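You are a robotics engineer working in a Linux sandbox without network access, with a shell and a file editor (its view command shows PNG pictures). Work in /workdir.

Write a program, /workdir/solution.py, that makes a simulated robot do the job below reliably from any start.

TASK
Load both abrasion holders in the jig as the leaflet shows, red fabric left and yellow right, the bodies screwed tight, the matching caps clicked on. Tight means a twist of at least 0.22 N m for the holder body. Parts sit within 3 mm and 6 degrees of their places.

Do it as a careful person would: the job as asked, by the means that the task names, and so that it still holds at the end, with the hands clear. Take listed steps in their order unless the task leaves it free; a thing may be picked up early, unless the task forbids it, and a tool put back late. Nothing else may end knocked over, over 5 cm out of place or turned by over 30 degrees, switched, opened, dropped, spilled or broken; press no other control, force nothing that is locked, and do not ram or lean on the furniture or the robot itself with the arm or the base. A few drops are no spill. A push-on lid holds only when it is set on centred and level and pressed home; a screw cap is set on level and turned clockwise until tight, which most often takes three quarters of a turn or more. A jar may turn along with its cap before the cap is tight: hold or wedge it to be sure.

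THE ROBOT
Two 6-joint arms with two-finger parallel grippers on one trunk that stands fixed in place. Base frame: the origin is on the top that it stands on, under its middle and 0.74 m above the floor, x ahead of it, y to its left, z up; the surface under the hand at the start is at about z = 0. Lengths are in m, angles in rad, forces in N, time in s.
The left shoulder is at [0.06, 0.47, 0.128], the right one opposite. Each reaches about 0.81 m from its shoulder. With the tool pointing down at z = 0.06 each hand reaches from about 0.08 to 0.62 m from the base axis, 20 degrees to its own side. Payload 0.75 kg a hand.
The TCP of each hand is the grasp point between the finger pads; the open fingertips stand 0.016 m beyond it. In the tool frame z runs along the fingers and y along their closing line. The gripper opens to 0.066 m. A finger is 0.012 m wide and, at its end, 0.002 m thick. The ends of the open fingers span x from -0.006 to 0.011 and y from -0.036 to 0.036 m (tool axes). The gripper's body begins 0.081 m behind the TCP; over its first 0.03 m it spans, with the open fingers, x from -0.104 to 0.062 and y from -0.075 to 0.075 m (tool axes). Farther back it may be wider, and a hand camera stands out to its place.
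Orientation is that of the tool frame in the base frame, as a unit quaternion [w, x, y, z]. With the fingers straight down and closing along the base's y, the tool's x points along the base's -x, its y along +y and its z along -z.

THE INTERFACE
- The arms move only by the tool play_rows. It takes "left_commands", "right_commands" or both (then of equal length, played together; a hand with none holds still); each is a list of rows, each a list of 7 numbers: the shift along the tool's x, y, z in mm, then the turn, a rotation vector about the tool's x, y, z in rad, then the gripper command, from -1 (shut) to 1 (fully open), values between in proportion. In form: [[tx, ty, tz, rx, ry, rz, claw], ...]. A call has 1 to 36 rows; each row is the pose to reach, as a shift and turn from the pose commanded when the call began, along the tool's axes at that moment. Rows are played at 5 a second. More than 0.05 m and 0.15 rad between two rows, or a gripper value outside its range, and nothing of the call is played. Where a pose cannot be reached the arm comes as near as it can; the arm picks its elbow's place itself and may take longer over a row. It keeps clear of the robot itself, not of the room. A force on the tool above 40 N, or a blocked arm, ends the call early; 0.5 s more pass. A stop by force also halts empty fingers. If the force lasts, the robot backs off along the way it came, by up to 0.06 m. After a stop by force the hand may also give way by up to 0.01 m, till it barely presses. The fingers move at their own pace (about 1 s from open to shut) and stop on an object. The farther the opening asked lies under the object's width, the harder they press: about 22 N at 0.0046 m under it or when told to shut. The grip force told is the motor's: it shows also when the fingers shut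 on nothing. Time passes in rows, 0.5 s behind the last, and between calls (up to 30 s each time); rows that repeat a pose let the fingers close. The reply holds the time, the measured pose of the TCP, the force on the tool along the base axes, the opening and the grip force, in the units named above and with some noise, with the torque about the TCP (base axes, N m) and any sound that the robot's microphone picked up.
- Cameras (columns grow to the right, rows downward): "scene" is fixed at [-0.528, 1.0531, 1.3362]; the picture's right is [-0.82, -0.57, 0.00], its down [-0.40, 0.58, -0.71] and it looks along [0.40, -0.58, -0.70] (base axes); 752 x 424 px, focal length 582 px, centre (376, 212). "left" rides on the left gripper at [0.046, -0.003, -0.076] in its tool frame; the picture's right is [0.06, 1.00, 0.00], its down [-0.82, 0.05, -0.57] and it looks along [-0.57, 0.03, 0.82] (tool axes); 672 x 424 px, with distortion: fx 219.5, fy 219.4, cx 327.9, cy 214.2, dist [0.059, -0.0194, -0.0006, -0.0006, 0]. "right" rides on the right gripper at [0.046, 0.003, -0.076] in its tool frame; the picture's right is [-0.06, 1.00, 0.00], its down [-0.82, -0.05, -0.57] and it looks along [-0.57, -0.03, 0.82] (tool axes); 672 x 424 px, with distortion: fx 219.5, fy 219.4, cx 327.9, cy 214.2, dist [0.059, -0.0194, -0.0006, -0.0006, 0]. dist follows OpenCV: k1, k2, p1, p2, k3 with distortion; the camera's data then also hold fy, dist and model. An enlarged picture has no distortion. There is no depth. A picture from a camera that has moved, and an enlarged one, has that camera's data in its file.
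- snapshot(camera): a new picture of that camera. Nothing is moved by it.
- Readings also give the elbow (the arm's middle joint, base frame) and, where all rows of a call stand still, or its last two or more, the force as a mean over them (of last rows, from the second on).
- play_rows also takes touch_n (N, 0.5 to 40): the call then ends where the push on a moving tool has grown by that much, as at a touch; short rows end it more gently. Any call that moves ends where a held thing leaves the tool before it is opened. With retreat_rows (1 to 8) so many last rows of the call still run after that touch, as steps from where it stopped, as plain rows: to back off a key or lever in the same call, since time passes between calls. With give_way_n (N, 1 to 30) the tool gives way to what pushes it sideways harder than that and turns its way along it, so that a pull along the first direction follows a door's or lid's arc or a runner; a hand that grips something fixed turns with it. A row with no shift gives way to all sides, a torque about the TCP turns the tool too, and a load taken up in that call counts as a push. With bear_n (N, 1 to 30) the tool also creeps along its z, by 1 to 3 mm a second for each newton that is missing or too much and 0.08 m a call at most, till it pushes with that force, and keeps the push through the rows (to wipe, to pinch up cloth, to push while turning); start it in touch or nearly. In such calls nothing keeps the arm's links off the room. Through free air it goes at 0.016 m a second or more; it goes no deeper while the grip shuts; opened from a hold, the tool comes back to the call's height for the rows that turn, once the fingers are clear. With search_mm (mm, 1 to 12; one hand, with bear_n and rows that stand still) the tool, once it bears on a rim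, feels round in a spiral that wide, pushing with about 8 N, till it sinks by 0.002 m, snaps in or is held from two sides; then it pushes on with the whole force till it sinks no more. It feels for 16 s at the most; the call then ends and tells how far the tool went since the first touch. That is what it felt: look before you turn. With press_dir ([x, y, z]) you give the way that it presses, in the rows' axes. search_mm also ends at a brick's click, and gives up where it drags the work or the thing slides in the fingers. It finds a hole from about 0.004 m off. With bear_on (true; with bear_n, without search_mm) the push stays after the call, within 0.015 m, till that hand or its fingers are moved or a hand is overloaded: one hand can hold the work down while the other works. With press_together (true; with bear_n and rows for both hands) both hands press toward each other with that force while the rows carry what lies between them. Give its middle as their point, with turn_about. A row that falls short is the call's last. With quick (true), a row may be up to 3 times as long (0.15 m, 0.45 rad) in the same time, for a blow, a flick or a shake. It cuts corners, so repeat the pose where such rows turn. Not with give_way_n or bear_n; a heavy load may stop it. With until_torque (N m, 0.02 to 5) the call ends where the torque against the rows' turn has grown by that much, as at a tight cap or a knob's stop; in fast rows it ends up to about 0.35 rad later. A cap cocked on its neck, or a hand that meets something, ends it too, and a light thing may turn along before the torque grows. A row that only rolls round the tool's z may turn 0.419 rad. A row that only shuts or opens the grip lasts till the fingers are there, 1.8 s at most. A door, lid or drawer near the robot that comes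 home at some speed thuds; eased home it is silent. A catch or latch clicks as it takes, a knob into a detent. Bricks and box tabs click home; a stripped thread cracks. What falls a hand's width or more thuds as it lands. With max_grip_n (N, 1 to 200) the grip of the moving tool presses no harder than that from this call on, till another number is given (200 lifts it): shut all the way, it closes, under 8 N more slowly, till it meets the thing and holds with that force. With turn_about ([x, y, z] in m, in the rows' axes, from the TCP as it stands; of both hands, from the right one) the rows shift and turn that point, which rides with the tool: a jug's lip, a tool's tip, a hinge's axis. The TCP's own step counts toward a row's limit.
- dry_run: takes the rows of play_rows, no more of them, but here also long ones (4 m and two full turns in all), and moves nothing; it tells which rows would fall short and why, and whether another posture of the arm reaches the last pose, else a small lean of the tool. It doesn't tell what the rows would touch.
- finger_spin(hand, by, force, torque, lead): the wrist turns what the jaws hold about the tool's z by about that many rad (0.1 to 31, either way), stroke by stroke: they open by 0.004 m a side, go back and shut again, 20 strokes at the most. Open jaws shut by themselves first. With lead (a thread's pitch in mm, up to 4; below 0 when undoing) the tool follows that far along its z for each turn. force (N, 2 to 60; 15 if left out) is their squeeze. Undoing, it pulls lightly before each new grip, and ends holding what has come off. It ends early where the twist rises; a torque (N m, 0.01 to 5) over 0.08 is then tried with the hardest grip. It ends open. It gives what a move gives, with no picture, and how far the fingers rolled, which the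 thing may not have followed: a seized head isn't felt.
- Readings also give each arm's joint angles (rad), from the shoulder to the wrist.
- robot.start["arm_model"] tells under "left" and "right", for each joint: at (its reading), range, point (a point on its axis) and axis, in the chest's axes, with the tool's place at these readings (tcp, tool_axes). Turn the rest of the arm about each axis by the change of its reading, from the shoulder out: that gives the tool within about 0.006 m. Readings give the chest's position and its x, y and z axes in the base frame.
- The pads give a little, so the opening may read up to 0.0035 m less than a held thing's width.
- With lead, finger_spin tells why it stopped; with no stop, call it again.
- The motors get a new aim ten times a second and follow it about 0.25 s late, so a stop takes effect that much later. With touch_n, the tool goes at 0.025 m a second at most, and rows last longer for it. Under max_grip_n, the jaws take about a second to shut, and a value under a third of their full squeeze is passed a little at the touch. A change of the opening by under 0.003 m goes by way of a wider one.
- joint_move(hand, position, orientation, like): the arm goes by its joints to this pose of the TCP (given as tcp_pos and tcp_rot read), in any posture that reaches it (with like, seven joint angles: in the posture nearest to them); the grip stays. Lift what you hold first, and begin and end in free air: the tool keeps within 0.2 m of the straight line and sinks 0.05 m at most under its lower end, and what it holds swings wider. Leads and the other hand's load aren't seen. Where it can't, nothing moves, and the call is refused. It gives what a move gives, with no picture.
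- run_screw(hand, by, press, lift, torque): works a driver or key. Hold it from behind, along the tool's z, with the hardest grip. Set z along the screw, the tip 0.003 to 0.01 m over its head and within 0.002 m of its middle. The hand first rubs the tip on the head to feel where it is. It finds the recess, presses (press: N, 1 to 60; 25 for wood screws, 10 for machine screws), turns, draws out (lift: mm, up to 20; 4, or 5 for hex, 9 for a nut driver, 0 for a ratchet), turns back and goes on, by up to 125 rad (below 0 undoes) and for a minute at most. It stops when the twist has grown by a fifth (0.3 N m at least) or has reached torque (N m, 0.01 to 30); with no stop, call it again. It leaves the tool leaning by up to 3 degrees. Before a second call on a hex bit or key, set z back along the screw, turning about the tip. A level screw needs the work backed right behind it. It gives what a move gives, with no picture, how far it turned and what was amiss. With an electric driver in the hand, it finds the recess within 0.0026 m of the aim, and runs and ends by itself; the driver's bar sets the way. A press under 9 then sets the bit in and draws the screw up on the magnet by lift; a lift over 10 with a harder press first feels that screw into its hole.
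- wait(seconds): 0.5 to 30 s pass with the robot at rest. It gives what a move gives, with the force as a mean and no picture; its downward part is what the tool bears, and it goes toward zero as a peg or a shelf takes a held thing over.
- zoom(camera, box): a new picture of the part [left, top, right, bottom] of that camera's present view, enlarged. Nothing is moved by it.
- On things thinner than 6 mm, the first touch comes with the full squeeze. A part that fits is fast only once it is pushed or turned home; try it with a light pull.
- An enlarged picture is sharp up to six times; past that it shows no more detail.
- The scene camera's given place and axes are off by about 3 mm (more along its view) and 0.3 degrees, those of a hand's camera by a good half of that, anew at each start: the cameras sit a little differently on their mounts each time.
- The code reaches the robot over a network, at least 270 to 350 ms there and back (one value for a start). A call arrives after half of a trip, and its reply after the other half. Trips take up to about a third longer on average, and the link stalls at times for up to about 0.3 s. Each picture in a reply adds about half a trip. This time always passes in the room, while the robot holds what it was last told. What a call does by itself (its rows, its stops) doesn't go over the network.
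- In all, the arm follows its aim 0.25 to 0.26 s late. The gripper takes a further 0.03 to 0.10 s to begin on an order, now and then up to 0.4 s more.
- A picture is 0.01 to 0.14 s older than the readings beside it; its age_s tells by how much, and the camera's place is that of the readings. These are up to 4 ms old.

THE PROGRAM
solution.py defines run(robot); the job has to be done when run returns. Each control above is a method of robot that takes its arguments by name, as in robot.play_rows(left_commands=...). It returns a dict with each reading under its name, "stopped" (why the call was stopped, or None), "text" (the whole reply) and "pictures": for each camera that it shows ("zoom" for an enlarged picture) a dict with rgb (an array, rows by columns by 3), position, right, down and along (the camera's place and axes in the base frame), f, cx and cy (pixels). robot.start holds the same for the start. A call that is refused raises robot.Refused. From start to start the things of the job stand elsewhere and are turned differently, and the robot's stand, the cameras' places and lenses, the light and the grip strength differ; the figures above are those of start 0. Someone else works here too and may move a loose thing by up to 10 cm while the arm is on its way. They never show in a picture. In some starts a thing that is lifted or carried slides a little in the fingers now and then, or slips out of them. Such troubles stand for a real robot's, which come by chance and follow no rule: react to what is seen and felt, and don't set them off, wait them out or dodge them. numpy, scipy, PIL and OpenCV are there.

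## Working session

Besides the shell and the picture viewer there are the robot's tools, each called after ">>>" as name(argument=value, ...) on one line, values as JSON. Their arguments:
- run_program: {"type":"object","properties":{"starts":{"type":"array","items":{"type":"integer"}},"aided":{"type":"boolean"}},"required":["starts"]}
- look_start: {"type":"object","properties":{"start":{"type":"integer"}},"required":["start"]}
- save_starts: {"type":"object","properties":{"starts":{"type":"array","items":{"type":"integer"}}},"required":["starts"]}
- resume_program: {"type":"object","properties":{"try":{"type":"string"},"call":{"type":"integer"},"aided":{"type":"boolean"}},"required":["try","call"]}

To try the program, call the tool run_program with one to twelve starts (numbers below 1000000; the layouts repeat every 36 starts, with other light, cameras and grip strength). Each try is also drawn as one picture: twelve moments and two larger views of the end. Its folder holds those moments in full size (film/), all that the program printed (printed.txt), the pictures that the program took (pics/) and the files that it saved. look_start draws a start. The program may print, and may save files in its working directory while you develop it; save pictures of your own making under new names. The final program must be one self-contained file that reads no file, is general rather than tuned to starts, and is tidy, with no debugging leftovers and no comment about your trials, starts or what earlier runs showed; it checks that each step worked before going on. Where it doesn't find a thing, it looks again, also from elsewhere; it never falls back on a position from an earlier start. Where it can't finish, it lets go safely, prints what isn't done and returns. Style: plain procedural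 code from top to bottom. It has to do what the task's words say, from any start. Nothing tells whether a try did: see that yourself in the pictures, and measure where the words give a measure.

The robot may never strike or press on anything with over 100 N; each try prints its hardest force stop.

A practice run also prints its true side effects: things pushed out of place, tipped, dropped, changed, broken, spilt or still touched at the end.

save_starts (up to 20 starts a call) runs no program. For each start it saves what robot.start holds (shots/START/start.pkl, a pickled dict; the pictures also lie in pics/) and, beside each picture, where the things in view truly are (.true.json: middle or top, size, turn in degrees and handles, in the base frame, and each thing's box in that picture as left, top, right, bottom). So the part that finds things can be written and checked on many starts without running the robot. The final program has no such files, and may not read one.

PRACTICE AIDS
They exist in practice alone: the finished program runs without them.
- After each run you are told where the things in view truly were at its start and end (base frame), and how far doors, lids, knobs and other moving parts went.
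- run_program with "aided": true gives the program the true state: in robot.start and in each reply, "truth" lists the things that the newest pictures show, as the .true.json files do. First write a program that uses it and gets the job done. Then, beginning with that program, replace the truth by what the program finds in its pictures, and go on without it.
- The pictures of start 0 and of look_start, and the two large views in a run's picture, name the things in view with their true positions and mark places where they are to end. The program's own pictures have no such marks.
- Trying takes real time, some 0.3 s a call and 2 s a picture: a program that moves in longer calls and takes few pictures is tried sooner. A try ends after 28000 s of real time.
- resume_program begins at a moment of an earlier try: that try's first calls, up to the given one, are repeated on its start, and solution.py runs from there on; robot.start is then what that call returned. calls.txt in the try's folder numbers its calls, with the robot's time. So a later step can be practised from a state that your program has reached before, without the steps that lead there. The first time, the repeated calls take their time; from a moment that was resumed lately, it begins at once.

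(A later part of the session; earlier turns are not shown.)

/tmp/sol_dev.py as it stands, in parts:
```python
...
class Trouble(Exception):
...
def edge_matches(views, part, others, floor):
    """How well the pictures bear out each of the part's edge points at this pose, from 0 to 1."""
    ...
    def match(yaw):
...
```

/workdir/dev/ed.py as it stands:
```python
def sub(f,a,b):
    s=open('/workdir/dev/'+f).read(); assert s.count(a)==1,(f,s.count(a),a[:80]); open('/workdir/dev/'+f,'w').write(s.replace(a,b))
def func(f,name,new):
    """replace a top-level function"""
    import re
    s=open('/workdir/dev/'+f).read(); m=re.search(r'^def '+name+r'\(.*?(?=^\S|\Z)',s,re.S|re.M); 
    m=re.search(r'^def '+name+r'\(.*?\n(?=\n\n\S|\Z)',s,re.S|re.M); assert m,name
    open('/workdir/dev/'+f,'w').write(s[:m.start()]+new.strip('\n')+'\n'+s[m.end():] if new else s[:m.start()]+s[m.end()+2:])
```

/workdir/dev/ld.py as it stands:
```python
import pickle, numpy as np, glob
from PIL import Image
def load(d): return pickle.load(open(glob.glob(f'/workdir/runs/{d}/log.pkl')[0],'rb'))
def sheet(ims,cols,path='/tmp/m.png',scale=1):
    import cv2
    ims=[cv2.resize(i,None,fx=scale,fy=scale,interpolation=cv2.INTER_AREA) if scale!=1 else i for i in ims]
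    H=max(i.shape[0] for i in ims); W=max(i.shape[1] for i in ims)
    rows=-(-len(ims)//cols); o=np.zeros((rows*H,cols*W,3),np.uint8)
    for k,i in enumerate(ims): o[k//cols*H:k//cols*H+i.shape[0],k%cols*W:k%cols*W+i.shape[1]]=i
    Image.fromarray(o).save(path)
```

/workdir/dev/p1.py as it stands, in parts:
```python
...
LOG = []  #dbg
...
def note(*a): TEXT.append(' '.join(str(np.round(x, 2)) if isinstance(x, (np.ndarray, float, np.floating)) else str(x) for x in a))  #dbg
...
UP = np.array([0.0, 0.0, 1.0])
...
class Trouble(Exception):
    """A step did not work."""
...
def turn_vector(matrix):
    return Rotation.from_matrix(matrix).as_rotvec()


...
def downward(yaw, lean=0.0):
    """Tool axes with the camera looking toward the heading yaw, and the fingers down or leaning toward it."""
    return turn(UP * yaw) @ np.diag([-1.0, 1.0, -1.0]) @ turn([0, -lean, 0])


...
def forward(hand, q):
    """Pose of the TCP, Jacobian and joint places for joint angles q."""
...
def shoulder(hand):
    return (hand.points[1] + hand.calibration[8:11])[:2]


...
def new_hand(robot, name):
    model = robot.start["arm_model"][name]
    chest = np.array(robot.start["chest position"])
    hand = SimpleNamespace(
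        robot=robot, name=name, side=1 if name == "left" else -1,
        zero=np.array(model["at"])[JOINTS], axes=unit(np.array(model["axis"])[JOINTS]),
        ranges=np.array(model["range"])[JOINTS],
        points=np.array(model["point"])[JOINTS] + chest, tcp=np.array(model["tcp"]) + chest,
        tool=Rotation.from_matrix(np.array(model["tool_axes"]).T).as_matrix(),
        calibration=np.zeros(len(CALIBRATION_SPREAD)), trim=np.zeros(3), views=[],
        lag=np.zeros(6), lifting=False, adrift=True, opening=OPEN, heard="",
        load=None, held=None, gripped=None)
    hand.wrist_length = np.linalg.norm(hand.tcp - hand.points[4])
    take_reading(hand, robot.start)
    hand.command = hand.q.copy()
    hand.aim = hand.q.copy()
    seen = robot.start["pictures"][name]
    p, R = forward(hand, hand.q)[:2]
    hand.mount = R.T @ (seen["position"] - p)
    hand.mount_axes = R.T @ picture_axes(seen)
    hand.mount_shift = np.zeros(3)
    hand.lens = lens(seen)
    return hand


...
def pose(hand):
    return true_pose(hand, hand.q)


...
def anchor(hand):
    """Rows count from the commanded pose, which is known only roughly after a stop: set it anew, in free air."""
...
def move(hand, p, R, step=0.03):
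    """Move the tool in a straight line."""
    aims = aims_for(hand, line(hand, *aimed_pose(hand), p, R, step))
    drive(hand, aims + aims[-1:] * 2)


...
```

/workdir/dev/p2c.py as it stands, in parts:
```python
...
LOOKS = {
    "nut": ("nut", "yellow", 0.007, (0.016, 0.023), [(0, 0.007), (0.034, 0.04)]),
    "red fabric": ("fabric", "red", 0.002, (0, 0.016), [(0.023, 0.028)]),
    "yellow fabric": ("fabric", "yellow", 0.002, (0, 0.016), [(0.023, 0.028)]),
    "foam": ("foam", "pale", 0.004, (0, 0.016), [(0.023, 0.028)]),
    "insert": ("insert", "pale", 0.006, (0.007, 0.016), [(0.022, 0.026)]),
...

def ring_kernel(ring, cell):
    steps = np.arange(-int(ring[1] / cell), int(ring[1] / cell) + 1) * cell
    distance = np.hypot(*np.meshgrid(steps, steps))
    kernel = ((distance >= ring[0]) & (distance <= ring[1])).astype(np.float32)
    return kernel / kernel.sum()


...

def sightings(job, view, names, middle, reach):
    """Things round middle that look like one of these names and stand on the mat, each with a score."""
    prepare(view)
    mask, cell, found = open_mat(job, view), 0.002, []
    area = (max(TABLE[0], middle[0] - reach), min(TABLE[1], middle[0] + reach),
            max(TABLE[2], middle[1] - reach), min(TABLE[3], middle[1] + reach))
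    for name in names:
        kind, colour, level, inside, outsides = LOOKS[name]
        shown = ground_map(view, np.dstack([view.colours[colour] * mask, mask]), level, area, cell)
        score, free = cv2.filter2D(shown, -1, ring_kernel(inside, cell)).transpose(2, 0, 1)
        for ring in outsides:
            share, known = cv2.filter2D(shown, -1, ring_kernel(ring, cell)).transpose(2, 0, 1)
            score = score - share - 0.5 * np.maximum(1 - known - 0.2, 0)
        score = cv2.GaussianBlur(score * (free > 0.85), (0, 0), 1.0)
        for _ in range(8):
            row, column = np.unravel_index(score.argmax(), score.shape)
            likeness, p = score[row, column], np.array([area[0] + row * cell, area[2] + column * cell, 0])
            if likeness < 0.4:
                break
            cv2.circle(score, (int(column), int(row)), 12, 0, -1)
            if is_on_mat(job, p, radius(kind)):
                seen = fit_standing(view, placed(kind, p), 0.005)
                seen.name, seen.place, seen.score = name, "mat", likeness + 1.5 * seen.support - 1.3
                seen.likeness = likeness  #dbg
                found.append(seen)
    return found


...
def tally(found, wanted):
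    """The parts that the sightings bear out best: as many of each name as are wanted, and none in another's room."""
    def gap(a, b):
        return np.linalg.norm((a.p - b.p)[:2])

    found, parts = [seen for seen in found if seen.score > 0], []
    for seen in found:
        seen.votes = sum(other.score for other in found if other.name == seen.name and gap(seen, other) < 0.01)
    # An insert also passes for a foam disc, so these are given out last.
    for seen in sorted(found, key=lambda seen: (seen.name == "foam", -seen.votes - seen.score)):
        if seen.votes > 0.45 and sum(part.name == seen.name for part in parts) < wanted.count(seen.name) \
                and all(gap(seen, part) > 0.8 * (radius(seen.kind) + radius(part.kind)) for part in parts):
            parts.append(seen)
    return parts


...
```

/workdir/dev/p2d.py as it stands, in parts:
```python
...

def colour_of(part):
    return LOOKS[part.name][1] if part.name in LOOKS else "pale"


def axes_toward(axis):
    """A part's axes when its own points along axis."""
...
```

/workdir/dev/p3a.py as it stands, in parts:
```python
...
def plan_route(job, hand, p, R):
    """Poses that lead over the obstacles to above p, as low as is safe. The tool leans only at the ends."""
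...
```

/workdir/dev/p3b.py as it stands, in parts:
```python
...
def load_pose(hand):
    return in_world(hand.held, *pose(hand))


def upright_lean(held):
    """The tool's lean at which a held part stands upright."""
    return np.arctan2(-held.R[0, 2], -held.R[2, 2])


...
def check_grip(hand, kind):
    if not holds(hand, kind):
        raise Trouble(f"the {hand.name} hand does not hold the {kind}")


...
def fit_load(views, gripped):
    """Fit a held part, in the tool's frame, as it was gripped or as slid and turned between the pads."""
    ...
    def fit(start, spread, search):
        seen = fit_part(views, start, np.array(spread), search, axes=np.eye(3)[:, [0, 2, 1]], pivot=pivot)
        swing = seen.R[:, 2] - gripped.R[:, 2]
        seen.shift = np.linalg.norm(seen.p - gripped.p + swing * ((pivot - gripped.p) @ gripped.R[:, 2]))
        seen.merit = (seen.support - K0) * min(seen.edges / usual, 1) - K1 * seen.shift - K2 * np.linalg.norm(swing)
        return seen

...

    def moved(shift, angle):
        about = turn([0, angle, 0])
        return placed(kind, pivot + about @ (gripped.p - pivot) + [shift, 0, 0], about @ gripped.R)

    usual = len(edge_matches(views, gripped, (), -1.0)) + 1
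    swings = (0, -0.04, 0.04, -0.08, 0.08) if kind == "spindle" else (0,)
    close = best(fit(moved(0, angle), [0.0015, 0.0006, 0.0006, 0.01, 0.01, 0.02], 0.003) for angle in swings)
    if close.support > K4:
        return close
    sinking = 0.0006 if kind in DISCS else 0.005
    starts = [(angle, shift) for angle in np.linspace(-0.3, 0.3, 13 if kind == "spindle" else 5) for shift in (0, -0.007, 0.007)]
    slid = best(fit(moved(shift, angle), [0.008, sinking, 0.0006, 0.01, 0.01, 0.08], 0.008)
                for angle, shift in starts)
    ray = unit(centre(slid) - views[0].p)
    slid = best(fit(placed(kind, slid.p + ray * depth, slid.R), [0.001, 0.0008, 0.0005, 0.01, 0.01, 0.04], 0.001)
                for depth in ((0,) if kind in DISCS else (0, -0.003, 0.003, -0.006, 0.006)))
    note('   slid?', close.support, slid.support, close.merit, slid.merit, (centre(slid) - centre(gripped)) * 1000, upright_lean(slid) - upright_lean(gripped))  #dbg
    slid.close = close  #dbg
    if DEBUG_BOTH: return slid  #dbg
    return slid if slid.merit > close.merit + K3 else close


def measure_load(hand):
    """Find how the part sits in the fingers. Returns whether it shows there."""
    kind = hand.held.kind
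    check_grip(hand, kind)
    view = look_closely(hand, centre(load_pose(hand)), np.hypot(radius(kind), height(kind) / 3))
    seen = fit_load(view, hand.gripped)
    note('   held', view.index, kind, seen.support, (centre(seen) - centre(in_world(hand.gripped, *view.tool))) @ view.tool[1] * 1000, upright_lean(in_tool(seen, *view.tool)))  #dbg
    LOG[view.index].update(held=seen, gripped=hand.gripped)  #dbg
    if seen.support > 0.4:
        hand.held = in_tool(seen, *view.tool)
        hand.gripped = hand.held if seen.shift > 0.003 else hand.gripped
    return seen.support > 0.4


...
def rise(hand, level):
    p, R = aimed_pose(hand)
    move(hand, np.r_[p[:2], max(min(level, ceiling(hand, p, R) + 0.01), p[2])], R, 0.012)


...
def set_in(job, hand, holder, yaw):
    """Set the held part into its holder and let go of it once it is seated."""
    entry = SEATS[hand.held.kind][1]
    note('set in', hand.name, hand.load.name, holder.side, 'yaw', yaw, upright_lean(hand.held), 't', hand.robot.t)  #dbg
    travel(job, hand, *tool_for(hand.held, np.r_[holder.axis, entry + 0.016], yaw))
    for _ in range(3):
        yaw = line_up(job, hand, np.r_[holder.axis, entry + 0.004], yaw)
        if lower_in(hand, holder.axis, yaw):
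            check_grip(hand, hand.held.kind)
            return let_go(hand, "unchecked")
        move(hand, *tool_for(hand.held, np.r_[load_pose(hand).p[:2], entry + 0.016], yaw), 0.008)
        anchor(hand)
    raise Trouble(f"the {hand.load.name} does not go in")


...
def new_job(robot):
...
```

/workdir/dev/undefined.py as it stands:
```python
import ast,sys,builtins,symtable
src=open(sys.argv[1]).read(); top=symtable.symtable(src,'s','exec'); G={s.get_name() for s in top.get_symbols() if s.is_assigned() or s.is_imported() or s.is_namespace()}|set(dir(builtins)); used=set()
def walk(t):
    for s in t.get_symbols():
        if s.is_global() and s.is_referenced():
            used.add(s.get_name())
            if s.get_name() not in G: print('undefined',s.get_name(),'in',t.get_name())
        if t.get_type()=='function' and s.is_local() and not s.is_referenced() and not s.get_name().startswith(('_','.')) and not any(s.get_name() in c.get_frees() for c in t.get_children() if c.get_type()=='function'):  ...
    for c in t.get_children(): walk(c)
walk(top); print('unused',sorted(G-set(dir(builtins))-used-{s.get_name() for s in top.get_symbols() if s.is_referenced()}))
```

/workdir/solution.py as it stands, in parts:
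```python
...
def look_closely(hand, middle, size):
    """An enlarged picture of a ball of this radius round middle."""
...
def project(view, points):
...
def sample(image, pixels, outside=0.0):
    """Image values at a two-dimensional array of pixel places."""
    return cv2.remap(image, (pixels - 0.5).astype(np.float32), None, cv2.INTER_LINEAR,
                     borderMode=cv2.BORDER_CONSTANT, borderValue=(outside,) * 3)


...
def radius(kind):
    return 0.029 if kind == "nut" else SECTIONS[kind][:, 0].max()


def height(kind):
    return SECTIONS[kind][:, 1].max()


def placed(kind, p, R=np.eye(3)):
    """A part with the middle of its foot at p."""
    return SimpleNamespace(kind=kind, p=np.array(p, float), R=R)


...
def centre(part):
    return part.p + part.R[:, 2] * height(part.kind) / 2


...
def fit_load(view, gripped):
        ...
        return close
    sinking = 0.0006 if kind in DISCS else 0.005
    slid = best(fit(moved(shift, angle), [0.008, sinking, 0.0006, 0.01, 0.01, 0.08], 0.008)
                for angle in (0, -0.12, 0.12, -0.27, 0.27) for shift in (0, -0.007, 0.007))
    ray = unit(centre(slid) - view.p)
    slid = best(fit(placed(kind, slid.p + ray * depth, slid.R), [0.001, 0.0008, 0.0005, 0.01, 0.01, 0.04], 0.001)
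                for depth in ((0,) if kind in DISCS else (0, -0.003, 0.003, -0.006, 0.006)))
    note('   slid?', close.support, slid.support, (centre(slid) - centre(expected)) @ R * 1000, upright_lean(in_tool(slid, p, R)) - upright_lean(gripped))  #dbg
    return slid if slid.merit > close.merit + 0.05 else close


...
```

```bash
cd /workdir/dev; python - <<'EOF'
from ed import *
sub('p3b.py','(seen.support - K0) * min(seen.edges / usual, 1) - K1 * seen.shift - K2 * np.linalg.norm(swing)','(seen.support - 0.3) * min(seen.edges / usual, 1) - 6 * seen.shift - 0.3 * np.linalg.norm(swing)')
sub('p3b.py','close.support > K4','close.support > 0.72')
sub('p3b.py','''    slid.close = close  #dbg
    if DEBUG_BOTH: return slid  #dbg
    return slid if slid.merit > close.merit + K3 else close''','''    return slid if slid.merit > close.merit + 0.05 else close''')
func('p3b.py','measure_load','''
def glimpse(hand):
    """An enlarged picture of the held part, with the camera's pose in the tool's frame."""
    kind = hand.held.kind
    view = look_closely(hand, centre(load_pose(hand)), np.hypot(radius(kind), height(kind) / 3))
    p, R = view.tool
    view.p, view.R, view.tool = (view.p - p) @ R, R.T @ view.R, (np.zeros(3), np.eye(3))
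    return view


def measure_load(hand):
    """Find how the part sits in the fingers. Returns whether it shows there.

    It is seen from two heights, so that edges behind it are not taken for its own.
    """
    check_grip(hand, hand.held.kind)
    if not hand.glimpses:
        hand.glimpses.append(glimpse(hand))
        rise(hand, pose(hand)[0][2] + 0.015)
    hand.glimpses[2:] = []
    hand.glimpses.append(glimpse(hand))
    seen = fit_load(hand.glimpses, hand.gripped)
    latest = edge_matches(hand.glimpses[-1:], seen, (), -1.0)
    note('   held', hand.glimpses[-1].index, seen.kind, seen.support, np.mean(latest), (centre(seen) - centre(hand.gripped)) * 1000, upright_lean(seen))  #dbg
    LOG[hand.glimpses[-1].index].update(held=seen, gripped=hand.gripped, tool=pose(hand))  #dbg
    if len(hand.glimpses) > 2 and sum(latest) < 0.7 * seen.support * len(latest):
        hand.glimpses = []
        return measure_load(hand)
    if seen.support > 0.4:
        hand.held = placed(seen.kind, seen.p, seen.R)
        hand.gripped = hand.held if seen.shift > 0.003 else hand.gripped
    return seen.support > 0.4
''')
sub('p1.py','load=None, held=None, gripped=None)','load=None, held=None, gripped=None, glimpses=[])')
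sub('p3a.py','''    anchor(hand)
    route = plan_route(job, hand, p, R)
''','''    anchor(hand)
    route, hand.glimpses = plan_route(job, hand, p, R), []
''')
sub('p3b.py','''        anchor(hand)
    raise Trouble(f"the {hand.load.name} does not go in")''','''        anchor(hand)
        hand.glimpses = []
    raise Trouble(f"the {hand.load.name} does not go in")''')
# foam or insert
sub('p2c.py','''def sightings(''','''def has_its_texture(view, part):
    """A foam disc is plain, while the steel parts of its colour show a stub or a hole."""
    if colour_of(part) != "pale" or part.kind == "spindle":
        return True
    steps = np.linspace(-0.009, 0.009, 11)
    face = np.stack(np.broadcast_arrays(steps, steps[:, None], min(height(part.kind), LOOKS[part.name][2] + 0.001)), -1)
    pixels = project(view, part.p + face.reshape(-1, 3) @ part.R.T)[None]
    tones = sample(view.tones, pixels)[sample(view.hidden, pixels) < 0.1]
    if len(tones) < 60:
        return True
    return (np.percentile(np.linalg.norm(tones - np.median(tones, 0), axis=1), 90) < 0.1) == (part.kind == "foam")


def sightings(''')
sub('p2c.py','''                seen.likeness = likeness  #dbg
                found.append(seen)''','''                seen.likeness = likeness  #dbg
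                if has_its_texture(view, seen):
                    found.append(seen)''')
sub('p2c.py','''    # An insert also passes for a foam disc, so these are given out last.
    for seen in sorted(found, key=lambda seen: (seen.name == "foam", -seen.votes - seen.score)):''','''    for seen in sorted(found, key=lambda seen: -seen.votes - seen.score):''')
sub('p2d.py','''def colour_of(part):
    return LOOKS[part.name][1] if part.name in LOOKS else "pale"


''','')
sub('p2c.py','''def ring_kernel(''','''def colour_of(part):
    return LOOKS[part.name][1] if part.name in LOOKS else "pale"


def ring_kernel(''')
EOF
cat > x2.py <<'EOF'


def run(robot):
    job = new_job(robot)
    hand = job.hands[1]
    for h in job.hands:
        anchor(h)
        move(h, np.array([0.27, 0.42 * h.side, 0.2]), downward(0), 0.04)
    out = open('dry.txt', 'w'); res = []
    def dry(p, R):
        p0, R0 = forward(hand, hand.command)[:2]
        rows = [[*(R0.T @ (q - p0) * 1000).tolist(), *turn_vector(R0.T @ R).tolist(), 1.0] for q in (p + UP * 0.06, p)]
        r = robot.dry_run(right_commands=rows)
        return r
    r = dry(np.array([0.25, -0.47, 0.01]), downward(0)); print(r.keys(), r['text'])
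    r = dry(np.array([0.17, -0.47, 0.01]), downward(0)); print(r.keys(), r['text'])
    S = shoulder(hand)
    for b in (0.0, 0.8, 1.57, -1.2):
      for lean in (0, -0.35):
        for rel in (0, 0.52, 1.05, 1.57, 2.1, 2.7, -1.57) if lean == 0 else (0, 0.8):
            lo, hi = 0.07, 0.26; why = ''
            for _ in range(6):
                d = (lo + hi) / 2
                t = dry(np.r_[S + d * np.array([np.cos(b), np.sin(b)]), 0.018], downward(b + rel, lean))['text']
                out.write(f'{b} {lean} {rel} {d:.3f} {t}\n')
                if 'short' in t and 'no row' not in t.lower() and 'none' not in t.lower(): lo = d; why = t
                else: hi = d
            res.append((b, lean, rel, round(hi, 3)))
    print(res)
EOF
python build.py; cat x2.py >> ../solution.py; python undefined.py ../solution.py | grep -v "unused local"
```

```text
2218 lines
undefined part in top
unused ['copy', 'os', 'run']
```

>>> run_program(starts=[11], aided=true)

```text
start 11: the program ran to its end; ended at 73 s after 222 calls; force stops 0; side effects: none; picture: runs/020_start11/film.png
truly, at the start (base frame, m): ring nut middle [0.175, -0.123, 0.007], turned -82.0 degrees; red fabric disc middle [0.36, -0.138, 0.02], turned 89.0 degrees; foam disc middle [0.362, 0.126, 0.021], turned 89.0 degrees; steel insert middle [0.255, 0.181, 0.009], turned -92.0 degrees; spindle middle [0.362, -0.014, 0.051], turned 90.0 degrees; loading weight middle [0.128, 0.035, 0.012], turned -46.0 degrees; ring nut middle [0.192, -0.471, 0.007], turned 144.0 degrees; yellow fabric disc middle [0.363, 0.041, 0.018], turned 85.0 degrees; foam disc middle [0.36, -0.194, 0.021], turned 94.0 degrees; steel insert middle [0.177, -0.31, 0.009], turned -155.0 degrees;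 spindle middle [0.362, -0.066, 0.051], turned 90.0 degrees; loading weight middle [0.413, -0.462, 0.012], turned -136.0 degrees; holder body middle [0.184, 0.142, 0.021], turned -100.0 degrees; red marker cap middle [0.486, -0.298, 0.008], turned -25.0 degrees; holder body middle [0.138, -0.227, 0.021], turned -100.0 degrees; yellow marker cap middle [0.491, 0.221, 0.008], turned -27.0 degrees
truly, at the end (base frame, m): ring nut middle [0.175, -0.123, 0.007], turned -82.0 degrees; red fabric disc middle [0.36, -0.138, 0.02], turned 89.0 degrees; foam disc middle [0.362, 0.126, 0.021], turned 89.0 degrees; steel insert middle [0.255, 0.181, 0.009], turned -92.0 degrees; spindle middle [0.362, -0.014, 0.051], turned 90.0 degrees; loading weight middle [0.128, 0.035, 0.012], turned -46.0 degrees; ring nut middle [0.192, -0.471, 0.007], turned 144.0 degrees; yellow fabric disc middle [0.363, 0.041, 0.018], turned 85.0 degrees; foam disc middle [0.36, -0.194, 0.021], turned 94.0 degrees; steel insert middle [0.177, -0.31, 0.009], turned -155.0 degrees; spindle middle [0.362, -0.066, 0.051], turned 90.0 degrees; loading weight middle [0.413, -0.462, 0.012], turned -136.0 degrees; holder body middle [0.184, 0.142, 0.021], turned -100.0 degrees; red marker cap middle [0.486, -0.298, 0.008], turned -25.0 degrees; holder body middle [0.138, -0.227, 0.021], turned -100.0 degrees
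dict_keys(['stopped', 'text', 'every row is in reach', 'truth', 'pictures']) every row is in reach
dict_keys(['stopped', 'text', 'right hand would fall short', 'truth', 'pictures']) right hand would fall short: row 1, 2 (row 1: the arm would meet the robot's body; short by 0.023 m and 0.0 rad; no clear posture reaches the last pose from here)
[(0.0, 0, 0, 0.138), (0.0, 0, 0.52, 0.162), (0.0, 0, 1.05, 0.174), (0.0, 0, 1.57, 0.174), (0.0, 0, 2.1, 0.177), (0.0, 0, 2.7, 0.159), (0.0, 0, -1.57, 0.174), (0.0, -0.35, 0, 0.126), (0.0, -0.35, 0.8, 0.159), (0.8, 0, 0, 0.138), (0.8, 0, 0.52, 0.156), (0.8, 0, 1.05, 0.18), (0.8, 0, 1.57, 0.18), (0.8, 0, 2.1, 0.183), (0.8, 0, 2.7, 0.26), (0.8, 0, -1.57, 0.177), (0.8, -0.35, 0, 0.129), (0.8, -0.35, 0.8, 0.153), (1.57, 0, 0, 0.138), (1.57, 0, 0.52, 0.162), (1.57, 0, 1.05, 0.177), (1.57, 0, 1.57, 0.171), (1.57, 0, 2.1, 0.26), (1.57, 0, 2.7, 0.26), (1.57, 0, -1.57, 0.174), (1.57, -0.35, 0, 0.129), (1.57, -0.35, 0.8, 0.159), (-1.2, 0, 0, 0.138), (-1.2, 0, 0.52, 0.162), (-1.2, 0, 1.05, 0.171), (-1.2, 0, 1.57, 0.171), (-1.2, 0, 2.1, 0.168), (-1.2, 0, 2.7, 0.156), (-1.2, 0, -1.57, 0.171), (-1.2, -0.35, 0, 0.138), (-1.2, -0.35, 0.8, 0.162)]
```

```bash
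cd /workdir/dev; python - <<'EOF'
from off import *
import os,collections
for run in sorted(os.path.basename(p) for p in glob.glob('/workdir/runs/019_*')):
    L=load(run)['log']; n=0
    for i,e in enumerate(L):
        if e['kind']=='move':
            ks={k:v for k,v in e['r'].items() if k.split('_',1)[-1] not in('tcp_pos','tcp_rot','force','torque','grip_width','grip_force','joint angles','elbow','t')}
            if ks and n<4: n+=1; print(run,i,np.round(e['pose'][0],3),str(ks)[:230])
EOF
grep -m3 "^0.0 0 0 \|^0.0 -0.35 0 " ../runs/020_start11/dry.txt; grep  "^0.0 -0.35 0 \|^0.0 0 0 \|^0.0 0 1.57 " ../runs/020_start11/dry.txt | grep short | cut -c1-150
```

```text
019_start10 0 [0.267 0.42  0.204] {'left_mean force': [5.53, -1.67, 3.1], "left joints allow a turn about the tool's z of": [3.142, -2.793]}
019_start10 1 [ 0.268 -0.421  0.2  ] {'right_mean force': [6.44, 0.93, 2.22], "right joints allow a turn about the tool's z of": [2.793, -3.142]}
019_start10 2 [0.271 0.101 0.214] {'left_mean force': [-4.42, 7.67, -4.04], "left joints allow a turn about the tool's z of": [4.014, -1.92]}
019_start10 4 [0.28  0.151 0.15 ] {'left_mean force': [4.97, -7.61, 1.37], "left joints allow a turn about the tool's z of": [4.014, -2.094]}
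019_start11 0 [0.271 0.421 0.202] {'left_mean force': [6.72, -1.94, 2.58], "left joints allow a turn about the tool's z of": [3.142, -2.793]}
019_start11 1 [ 0.269 -0.42   0.199] {'right_mean force': [6.4, 2.5, 3.14], "right joints allow a turn about the tool's z of": [2.793, -3.142]}
019_start11 2 [0.27  0.104 0.211] {'left_mean force': [-4.81, 8.14, -4.43], "left joints allow a turn about the tool's z of": [4.014, -1.92]}
019_start11 4 [0.283 0.069 0.146] {'left_mean force': [1.27, -2.05, 3.51], "left joints allow a turn about the tool's z of": [4.014, -1.92]}
019_start12 0 [0.269 0.42  0.201] {'left_mean force': [6.38, -1.93, 3.12], "left joints allow a turn about the tool's z of": [3.142, -2.793]}
019_start12 1 [ 0.269 -0.42   0.2  ] {'right_mean force': [6.24, 2.11, 3.53], "right joints allow a turn about the tool's z of": [2.793, -3.142]}
019_start12 2 [0.27  0.102 0.215] {'left_mean force': [-4.49, 7.85, -4.34], "left joints allow a turn about the tool's z of": [4.014, -1.92]}
019_start12 4 [0.259 0.047 0.145] {'left_mean force': [-4.13, 9.63, -1.98], "left joints allow a turn about the tool's z of": [4.189, -1.92]}
019_start17 0 [0.27  0.418 0.2  ] {'left_mean force': [6.23, -1.72, 3.0], "left joints allow a turn about the tool's z of": [3.142, -2.793]}
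019_start17 1 [ 0.272 -0.419  0.2  ] {'right_mean force': [5.98, 2.07, 1.92], "right joints allow a turn about the tool's z of": [2.793, -3.142]}
019_start17 2 [0.269 0.102 0.212] {'left_mean force': [-4.85, 8.0, -4.6], "left joints allow a turn about the tool's z of": [4.014, -1.92]}
019_start17 4 [0.262 0.057 0.147] {'left_mean force': [0.21, 0.74, 2.63], "left joints allow a turn about the tool's z of": [4.189, -1.92]}
019_start2 0 [0.271 0.419 0.201] {'left_mean force': [5.64, -1.55, 2.0], "left joints allow a turn about the tool's z of": [3.142, -2.793]}
019_start2 1 [ 0.272 -0.421  0.203] {'right_mean force': [6.02, 2.13, 3.4], "right joints allow a turn about the tool's z of": [2.793, -3.142]}
019_start2 2 [0.272 0.103 0.215] {'left_mean force': [-4.21, 7.02, -4.04], "left joints allow a turn about the tool's z of": [4.014, -1.92]}
019_start2 4 [ 0.278 -0.004  0.144] {'left_mean force': [-4.93, 11.35, -3.6], "left joints allow a turn about the tool's z of": [4.189, -1.92]}
019_start3 0 [0.269 0.418 0.204] {'left_mean force': [6.7, -2.2, 2.76], "left joints allow a turn about the tool's z of": [3.142, -2.793]}
019_start3 1 [ 0.271 -0.423  0.202] {'right_mean force': [6.41, 1.63, 2.16], "right joints allow a turn about the tool's z of": [2.793, -3.142]}
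019_start3 2 [0.27  0.105 0.215] {'left_mean force': [-4.18, 7.66, -4.02], "left joints allow a turn about the tool's z of": [4.014, -1.92]}
019_start3 4 [0.262 0.036 0.144] {'left_mean force': [-4.34, 9.7, -2.11], "left joints allow a turn about the tool's z of": [4.189, -1.92]}
019_start4 0 [0.271 0.421 0.201] {'left_mean force': [6.82, -2.01, 3.07], "left joints allow a turn about the tool's z of": [3.142, -2.793]}
019_start4 1 [ 0.271 -0.417  0.199] {'right_mean force': [6.92, 1.79, 1.95], "right joints allow a turn about the tool's z of": [2.793, -3.316]}
019_start4 2 [0.269 0.102 0.214] {'left_mean force': [-4.66, 8.36, -4.11], "left joints allow a turn about the tool's z of": [4.014, -1.92]}
019_start4 4 [0.268 0.06  0.147] {'left_mean force': [1.06, -1.15, 3.44], "left joints allow a turn about the tool's z of": [4.014, -1.92]}
019_start5 0 [0.27  0.419 0.2  ] {'left_mean force': [6.19, -1.95, 1.95], "left joints allow a turn about the tool's z of": [3.142, -2.793]}
019_start5 1 [ 0.269 -0.419  0.201] {'right_mean force': [6.31, 2.12, 3.72], "right joints allow a turn about the tool's z of": [2.793, -3.142]}
019_start5 2 [0.269 0.102 0.213] {'left_mean force': [-4.65, 7.71, -4.29], "left joints allow a turn about the tool's z of": [4.014, -1.92]}
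019_start5 4 [0.278 0.061 0.144] {'left_mean force': [-4.57, 9.08, -2.33], "left joints allow a turn about the tool's z of": [4.014, -1.92]}
019_start6 0 [0.268 0.421 0.2  ] {'left_mean force': [5.76, -0.31, 2.62], "left joints allow a turn about the tool's z of": [3.142, -2.793]}
019_start6 1 [ 0.273 -0.42   0.199] {'right_mean force': [7.1, 1.25, 2.11], "right joints allow a turn about the tool's z of": [2.793, -3.142]}
019_start6 2 [0.269 0.102 0.214] {'left_mean force': [-3.77, 7.19, -3.73], "left joints allow a turn about the tool's z of": [4.014, -1.92]}
019_start6 4 [0.257 0.163 0.149] {'left_mean force': [4.36, -7.31, 1.07], "left joints allow a turn about the tool's z of": [4.014, -1.92]}
019_start7 0 [0.269 0.422 0.201] {'left_mean force': [5.38, -0.83, 3.16], "left joints allow a turn about the tool's z of": [3.142, -2.793]}
019_start7 1 [ 0.27  -0.42   0.201] {'right_mean force': [5.99, 0.85, 2.32], "right joints allow a turn about the tool's z of": [2.793, -3.142]}
019_start7 2 [0.27  0.101 0.214] {'left_mean force': [-3.94, 7.64, -4.07], "left joints allow a turn about the tool's z of": [4.014, -1.92]}
019_start7 4 [0.22  0.114 0.15 ] {'left_mean force': [3.93, -8.84, 1.28], "left joints allow a turn about the tool's z of": [4.189, -1.92]}
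019_start8 0 [0.268 0.418 0.2  ] {'left_mean force': [5.29, -1.71, 3.38], "left joints allow a turn about the tool's z of": [3.142, -2.793]}
019_start8 1 [ 0.27  -0.421  0.196] {'right_mean force': [6.67, 1.52, 2.15], "right joints allow a turn about the tool's z of": [2.793, -3.142]}
019_start8 2 [0.269 0.102 0.216] {'left_mean force': [-3.81, 7.66, -3.95], "left joints allow a turn about the tool's z of": [4.014, -1.92]}
019_start8 4 [0.253 0.047 0.144] {'left_mean force': [-3.71, 8.83, -1.82], "left joints allow a turn about the tool's z of": [4.189, -1.92]}
019_start9 0 [0.269 0.42  0.198] {'left_mean force': [6.23, -1.67, 2.79], "left joints allow a turn about the tool's z of": [3.142, -2.793]}
019_start9 1 [ 0.27  -0.42   0.203] {'right_mean force': [6.69, 1.83, 2.85], "right joints allow a turn about the tool's z of": [2.793, -3.142]}
019_start9 2 [0.271 0.103 0.216] {'left_mean force': [-3.58, 7.42, -4.13], "left joints allow a turn about the tool's z of": [4.014, -1.92]}
019_start9 4 [0.264 0.153 0.148] {'left_mean force': [4.64, -7.96, 0.56], "left joints allow a turn about the tool's z of": [4.014, -1.92]}
0.0 0 0 0.165 every row is in reach
0.0 0 0 0.118 right hand would fall short: row 1, 2 (row 1: the arm would meet the robot's body; short by 0.01 m and 0.0 rad; no clear posture reaches the last pose from here; it does with the tool turned by [0.0, 0.524, 0.0] rad about the base axes)
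0.0 0 0 0.141 every row is in reach
0.0 0 0 0.118 right hand would fall short: row 1, 2 (row 1: the arm would meet the robot's body; short by 0.01 m and 0.0 rad; no clear posture reaches
0.0 0 0 0.129 right hand would fall short: row 2 (row 2: the arm would meet the robot's body; short by 0.031 m and 0.0 rad; no clear posture reaches t
0.0 0 0 0.135 right hand would fall short: row 2 (row 2: the arm would meet the robot's body; short by 0.022 m and 0.0 rad; no clear posture reaches t
0.0 0 1.57 0.165 right hand would fall short: row 2 (row 2: the arm would meet the robot's body; short by 0.041 m and 0.0 rad; no clear posture reache
0.0 0 1.57 0.171 right hand would fall short: row 2 (row 2: the arm would meet the robot's body; short by 0.016 m and 0.0 rad; no clear posture reache
0.0 -0.35 0 0.118 right hand would fall short: row 1, 2 (row 1: the arm would meet the robot's body; short by 0.015 m and 0.035 rad; no clear posture 
0.0 -0.35 0 0.123 right hand would fall short: row 1, 2 (row 1: the arm would meet the robot's body; short by 0.005 m and 0.017 rad; another posture o
```

```bash
cd /workdir/dev; python - <<'EOF'
from off import *
import os,collections
C=collections.Counter()
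for run in sorted(os.path.basename(p) for p in glob.glob('/workdir/runs/019_*')):
    L=load(run)['log']; n=0
    for i,e in enumerate(L):
        if e['kind']=='move':
            for k,v in e['r'].items():
                if 'hand' in k or 'arm' in k:
                    C[run,k]+=1
                    if C[run,k]<2: print(run,i,np.round(e['pose'][0],3),k,str(v)[:200])
print(C)
EOF
```

```text
019_start11 63 [ 0.218 -0.452  0.042] right hand out of reach, approached as far as the arm can row 7 (row 7: the arm would meet the robot's body; short by 0.004 m and 0.017 rad)
019_start4 259 [ 0.192 -0.405  0.093] right hand out of reach, approached as far as the arm can row 10 (row 10: the arm would meet the robot's body; short by 0.004 m and 0.14 rad)
Counter({('019_start11', 'right hand out of reach, approached as far as the arm can'): 16, ('019_start4', 'right hand out of reach, approached as far as the arm can'): 4})
```

```bash
cd /workdir/runs; for r in 015_* 017_* 014_*; do [ -f $r/notes.txt ] && grep -n "checkpoint\|!! trouble\|left the tool" $r/notes.txt | awk -v r=$r '/checkpoint/{c=$0; n++; next} {if(k++<3) print r, n, substr(c,index(c,"checkpoint")+11,22), substr($0,1,130)}'; done
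```

```text
015_start0 10 323 body t 735.4 397:!! trouble the body does not get tight
015_start0 10 323 body t 735.4 401:!! trouble no body was found
015_start0 10 323 body t 735.4 404:!! trouble no body was found
015_start12 10 306 body t 675.6 382:!! trouble the body does not get tight
015_start12 10 306 body t 675.6 386:!! trouble no body was found
015_start12 10 306 body t 675.6 389:!! trouble no body was found
015_start14 10 323 body t 719.0 389:!! trouble the body does not get tight
015_start14 10 323 body t 719.0 393:!! trouble no body was found
015_start14 10 323 body t 719.0 396:!! trouble no body was found
015_start17 1 44 nut t 78.1 37:!! trouble the nut is not where it was
015_start17 2 91 nut t 197.5 166:!! trouble the nut does not go in
015_start17 10 511 body t 1105.2 572:!! trouble the body does not get tight
015_start2 1 44 nut t 76.7 51:!! trouble the left arm does not come to rest where it is sent
015_start2 1 44 nut t 76.7 76:!! trouble the right arm finds no free way
015_start2 1 44 nut t 76.7 102:!! trouble the right arm finds no free way
015_start3 2 73 nut t 149.6 78:   reply 81 180.1 ['stopped in row 13 (right hand): the held thing left the tool; the commanded pose is now the measured one']
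015_start3 2 73 nut t 149.6 79:!! trouble the right arm was stopped (stopped in row 13 (right hand): the held thing left the tool; the commanded pose is now t
015_start3 2 73 nut t 149.6 96:   reply 109 255.3 ['stopped in row 13 (right hand): the held thing left the tool; the commanded pose is now the measured one']
015_start4 7 236 insert t 508.5 387:!! trouble the insert does not go in
015_start4 10 527 body t 1132.8 583:!! trouble the right arm does not come to rest where it is sent
015_start4 10 527 body t 1132.8 663:!! trouble the body does not get tight
015_start7 2 64 nut t 134.9 74:   reply 77 177.9 ['stopped in row 6 (right hand): the held thing left the tool; the commanded pose is now the measured one']
015_start7 2 64 nut t 134.9 75:!! trouble the right arm was stopped (stopped in row 6 (right hand): the held thing left the tool; the commanded pose is now th
015_start7 2 64 nut t 134.9 87:!! trouble no nut was found
017_start0 3 84 red fabric t 174.9 127:!! trouble the red fabric does not sit as it should
017_start1 3 95 red fabric t 189.8 161:!! trouble the red fabric does not sit as it should
017_start12 3 87 red fabric t 175.9 148:!! trouble the red fabric does not sit as it should
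014_start11 1 42 nut t 72.7 43:   reply 52 112.9 ['stopped in row 5 (right hand): the held thing left the tool; the commanded pose is now the measured one']
014_start11 1 42 nut t 72.7 44:!! trouble the right arm was stopped (stopped in row 5 (right hand): the held thing left the tool; the commanded pose is now th
014_start11 2 118 nut t 286.6 93:!! trouble the nut is not where it was
```

```bash
cd /workdir/runs; python - <<'EOF'
import re,glob,numpy as np,collections
D=collections.defaultdict(list)
for f in glob.glob('019_*/notes.txt'):
    for l in open(f):
        m=re.match(r'\s+gripped (.*?) ([\d.]+) ([\d.]+) \[(.*)\]',l)
        if m: D[m[1].split()[-1]].append([float(m[2]),float(m[3]),*map(float,m[4].split())])
for k,A in D.items():
    A=np.array(A); print(k,len(A),'w',np.percentile(A[:,0],[0,10,50,100]),'F',A[:,1].min(),'xy',np.abs(A[:,2:4]).max(0),'z',np.percentile(A[:,4],[0,10,50,90,100]).round(1))
EOF
grep -h "stroke" 019_*/notes.txt | grep -v "\[\] " | cut -c1-120 | awk '{print}' | head -30; grep -h "pressed on" 019_*/notes.txt | cut -c1-100; grep -h "felt" 019_*/notes.txt | awk '{print $2}' | sort -n | sed -n '1,3p;$p'; grep -h "inspect" 019_*/notes.txt | awk '{k=$3; s=$4; if($3=="red"||$3=="yellow"){k=$4;s=$5}; if(!(k in m)||s<m[k])m[k]=s} END{for(k in m)print k,m[k]}'
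```

```text
nut 28 w [ 0.   42.74 43.1  49.2 ] F 20.7 xy [1.3  1.96] z [-1.3 -1.  -0.5  0.5  1.1]
fabric 37 w [35.7  36.06 36.3  36.7 ] F 20.6 xy [5.29 1.72] z [-3.  -1.5 -0.1  0.5  1.3]
foam 28 w [36.  36.2 36.4 36.8] F 21.0 xy [2.33 1.47] z [-2.2 -1.6 -0.6  0.3  0.9]
insert 22 w [10.4  10.61 10.8  11.4 ] F 20.8 xy [1.95 2.25] z [-1.1 -0.7  0.   0.9  1.5]
body 23 w [49.9  50.02 50.7  51.4 ] F 20.9 xy [1.14 1.19] z [-1.7 -1.   0.1  1.   1.3]
spindle 20 w [8.5  8.59 8.8  9.1 ] F 20.6 xy [1.05 1.42] z [-2.6 -1.5 -0.4  0.5  1.3]
weight 21 w [49.7 50.  51.3 51.8] F 20.8 xy [0.93 1.94] z [-2.  -1.6 -0.   1.   1. ]
cap 29 w [16.2 16.4 16.8 17.3] F 20.5 xy [1.83 2.1 ] z [-2.1 -1.6 -0.2  0.7  0.8]
   stroke 19.16 0.43 [ 0.   -0.04  0.07  0.2   0.33  0.34  0.37  0.43] [ 0.99 -0.54 -0.32]
   stroke 19.15 0.4 [0.01 0.01 0.02 0.2  0.25 0.27 0.33 0.39 0.4 ] [ 1.13 -0.92 -2.2 ]
   stroke 19.16 0.43 [-0.03  0.08  0.03  0.19  0.28  0.29  0.32  0.36  0.43] [-0.38 -0.16 -1.28]
   stroke 19.14 0.43 [-0.01  0.05  0.04  0.19  0.19  0.28  0.34  0.31  0.43] [-1.02  0.54 -2.34]
   stroke 19.29 0.42 [-0.09  0.    0.01  0.01  0.19  0.16  0.25  0.23  0.27  0.33  0.37  0.37  0.37  0.42] [ 0.    1.05 
   stroke 19.18 0.49 [-0.06  0.01  0.04  0.23  0.24  0.21  0.27  0.3   0.35  0.32  0.39  0.49] [ 0.38  0.01 -1.23]
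   stroke 19.15 0.42 [-0.09  0.05  0.08  0.16  0.28  0.36  0.33  0.42] [-1.02  0.52 -0.88]
   stroke 19.19 0.42 [0.   0.02 0.02 0.13 0.23 0.25 0.26 0.29 0.27 0.32 0.37 0.39 0.42] [ 0.04 -0.57 -1.77]
   stroke 19.18 0.42 [-0.06  0.02 -0.02  0.06  0.24  0.42] [ 0.17  0.36 -2.51]
   stroke 19.16 0.4 [-0.01  0.03  0.05  0.2   0.31  0.39  0.4 ] [ 0.71 -0.71 -1.69]
   stroke 19.24 0.4 [0.   0.18 0.32 0.33 0.37 0.4 ] [-1.38  0.42 -2.28]
   stroke 19.09 0.42 [-0.05  0.02  0.17  0.34  0.34  0.32  0.42] [ 0.1   0.28 -1.23]
   stroke 19.16 0.42 [-0.09  0.02 -0.02  0.33  0.29  0.36  0.37  0.42] [ 0.06  0.39 -1.78]
   stroke 19.27 0.44 [-0.04  0.07  0.13  0.25  0.33  0.32  0.37  0.34  0.35  0.44] [ 0.04 -1.05 -2.07]
   stroke 19.16 0.42 [-0.02  0.    0.12  0.28  0.42] [ 2.52  0.7  -1.71]
   stroke 19.11 0.42 [-0.02  0.05  0.01  0.09  0.23  0.29  0.35  0.42] [-1.46 -0.1  -1.9 ]
   stroke 19.12 0.4 [-0.08 -0.04  0.07  0.09  0.29  0.36  0.33  0.38  0.4 ] [ 0.04  0.81 -1.55]
   stroke 19.18 0.48 [0.01 0.08 0.06 0.25 0.37 0.39 0.48] [ 0.39 -0.73 -2.36]
   stroke 19.2 0.41 [-0.08  0.05  0.08  0.18  0.27  0.26  0.28  0.32  0.3   0.37  0.41] [ 0.25  0.79 -2.25]
   stroke 19.49 0.38 [-0.2  -0.03 -0.03  0.01  0.03  0.09  0.05  0.08  0.17  0.2   0.23  0.27  0.29  0.33  0.38] [-2.46 
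   stroke 19.79 0.16 [-0.24  0.    0.04  0.02  0.1   0.08  0.34  0.3   0.29  0.31  0.2   0.18  0.13  0.18  0.16] [ 1.32 
   stroke 19.16 0.46 [-0.07 -0.02  0.08  0.12  0.3   0.35  0.32  0.36  0.39  0.46] [-0.97  0.68 -1.97]
   stroke 19.15 0.41 [-0.15  0.01  0.05  0.01  0.1   0.36  0.41] [-0.4   0.17 -1.4 ]
   pressed on 5.0 [ 0.53 -0.28  2.05] [  3.9 -13.8   4.5] 
   pressed on 8.0 [ 0.23 -0.38  1.19] [  3.3 -13.8   5.3] heard: snap
-1.6
-1.53
-1.32
0.6
insert 0.64
spindle 0.73
cap 0.72
weight 0.79
nut 0.59
body 0.63
```

```bash
cd /workdir/runs; python - <<'EOF'
import re,glob,numpy as np
for f in sorted(glob.glob('019_*/notes.txt')):
    out=[];free=[]
    for l in open(f):
        if 'gripped body' in l: F=l.split()[3]
        m=re.match(r'\s+stroke ([\d.]+) (-?[\d.]+) \[(.*?)\]',l)
        if m:
            if m[3].strip(): out.append(f"F{F} free {free} peak {max(map(float,m[3].split()))}"); free=[]
            else: free.append(float(m[2]))
    print(f[4:11],' | '.join(out))
EOF
cd ../dev; python - <<'EOF'
from off import *
L=load('019_start2')['log']
e=[e for e in L if e['kind']=='pic'][-30]; print([t for t in e['truth'] if 'body' in t['name']][:1])
EOF
ls ../runs/019_start2 | grep -v "^ck"
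```

```text
start10 F28.5 free [0.04, 0.06, 0.0] peak 0.43 | F28.9 free [0.05, 0.01, 0.06] peak 0.4
start11 F24.9 free [0.11, 0.1, 0.08] peak 0.43 | F24.9 free [0.06, 0.02, 0.06] peak 0.43
start12 F22.7 free [0.08, 0.07, 0.11] peak 0.42 | F22.8 free [0.1, 0.07, 0.11] peak 0.49
start17 F32.8 free [0.09, 0.07, 0.07] peak 0.42 | F32.0 free [0.06, 0.05, 0.07] peak 0.42
start2/ F33.1 free [0.1, 0.11, 0.07] peak 0.42 | F32.9 free [0.01, 0.08, 0.09] peak 0.4
start3/ F32.7 free [0.1, 0.08, 0.08] peak 0.4 | F32.7 free [0.09, 0.07, 0.08] peak 0.42
start4/ 
start5/ F32.2 free [0.11, 0.1, 0.08] peak 0.42 | F32.5 free [0.1, 0.09, 0.09] peak 0.44
start6/ F31.0 free [0.07, 0.1, 0.08] peak 0.42 | F32.8 free [0.09, 0.05, 0.09] peak 0.42
start7/ F33.1 free [0.02, 0.09, 0.02] peak 0.4 | F33.0 free [-0.03, -0.01, 0.07] peak 0.48
start8/ F21.0 free [0.04, 0.05, 0.07] peak 0.41 | F20.9 free [0.0, 0.07, 0.12, 0.19] peak 0.38 | F20.9 free [] peak 0.34
start9/ F32.8 free [0.12, 0.1, 0.07] peak 0.46 | F32.4 free [0.08, 0.05, 0.09] peak 0.41
[{'name': 'holder body', 'centre': [0.262, -0.04, 0.037], 'size': [0.052, 0.052, 0.041], 'yaw': 134.0, 'tilt': 0, 'foot_top_z': [0.017, 0.058]}]
calls.txt
film
film.png
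log.pkl
notes.txt
pics
printed.txt
solution.py
```

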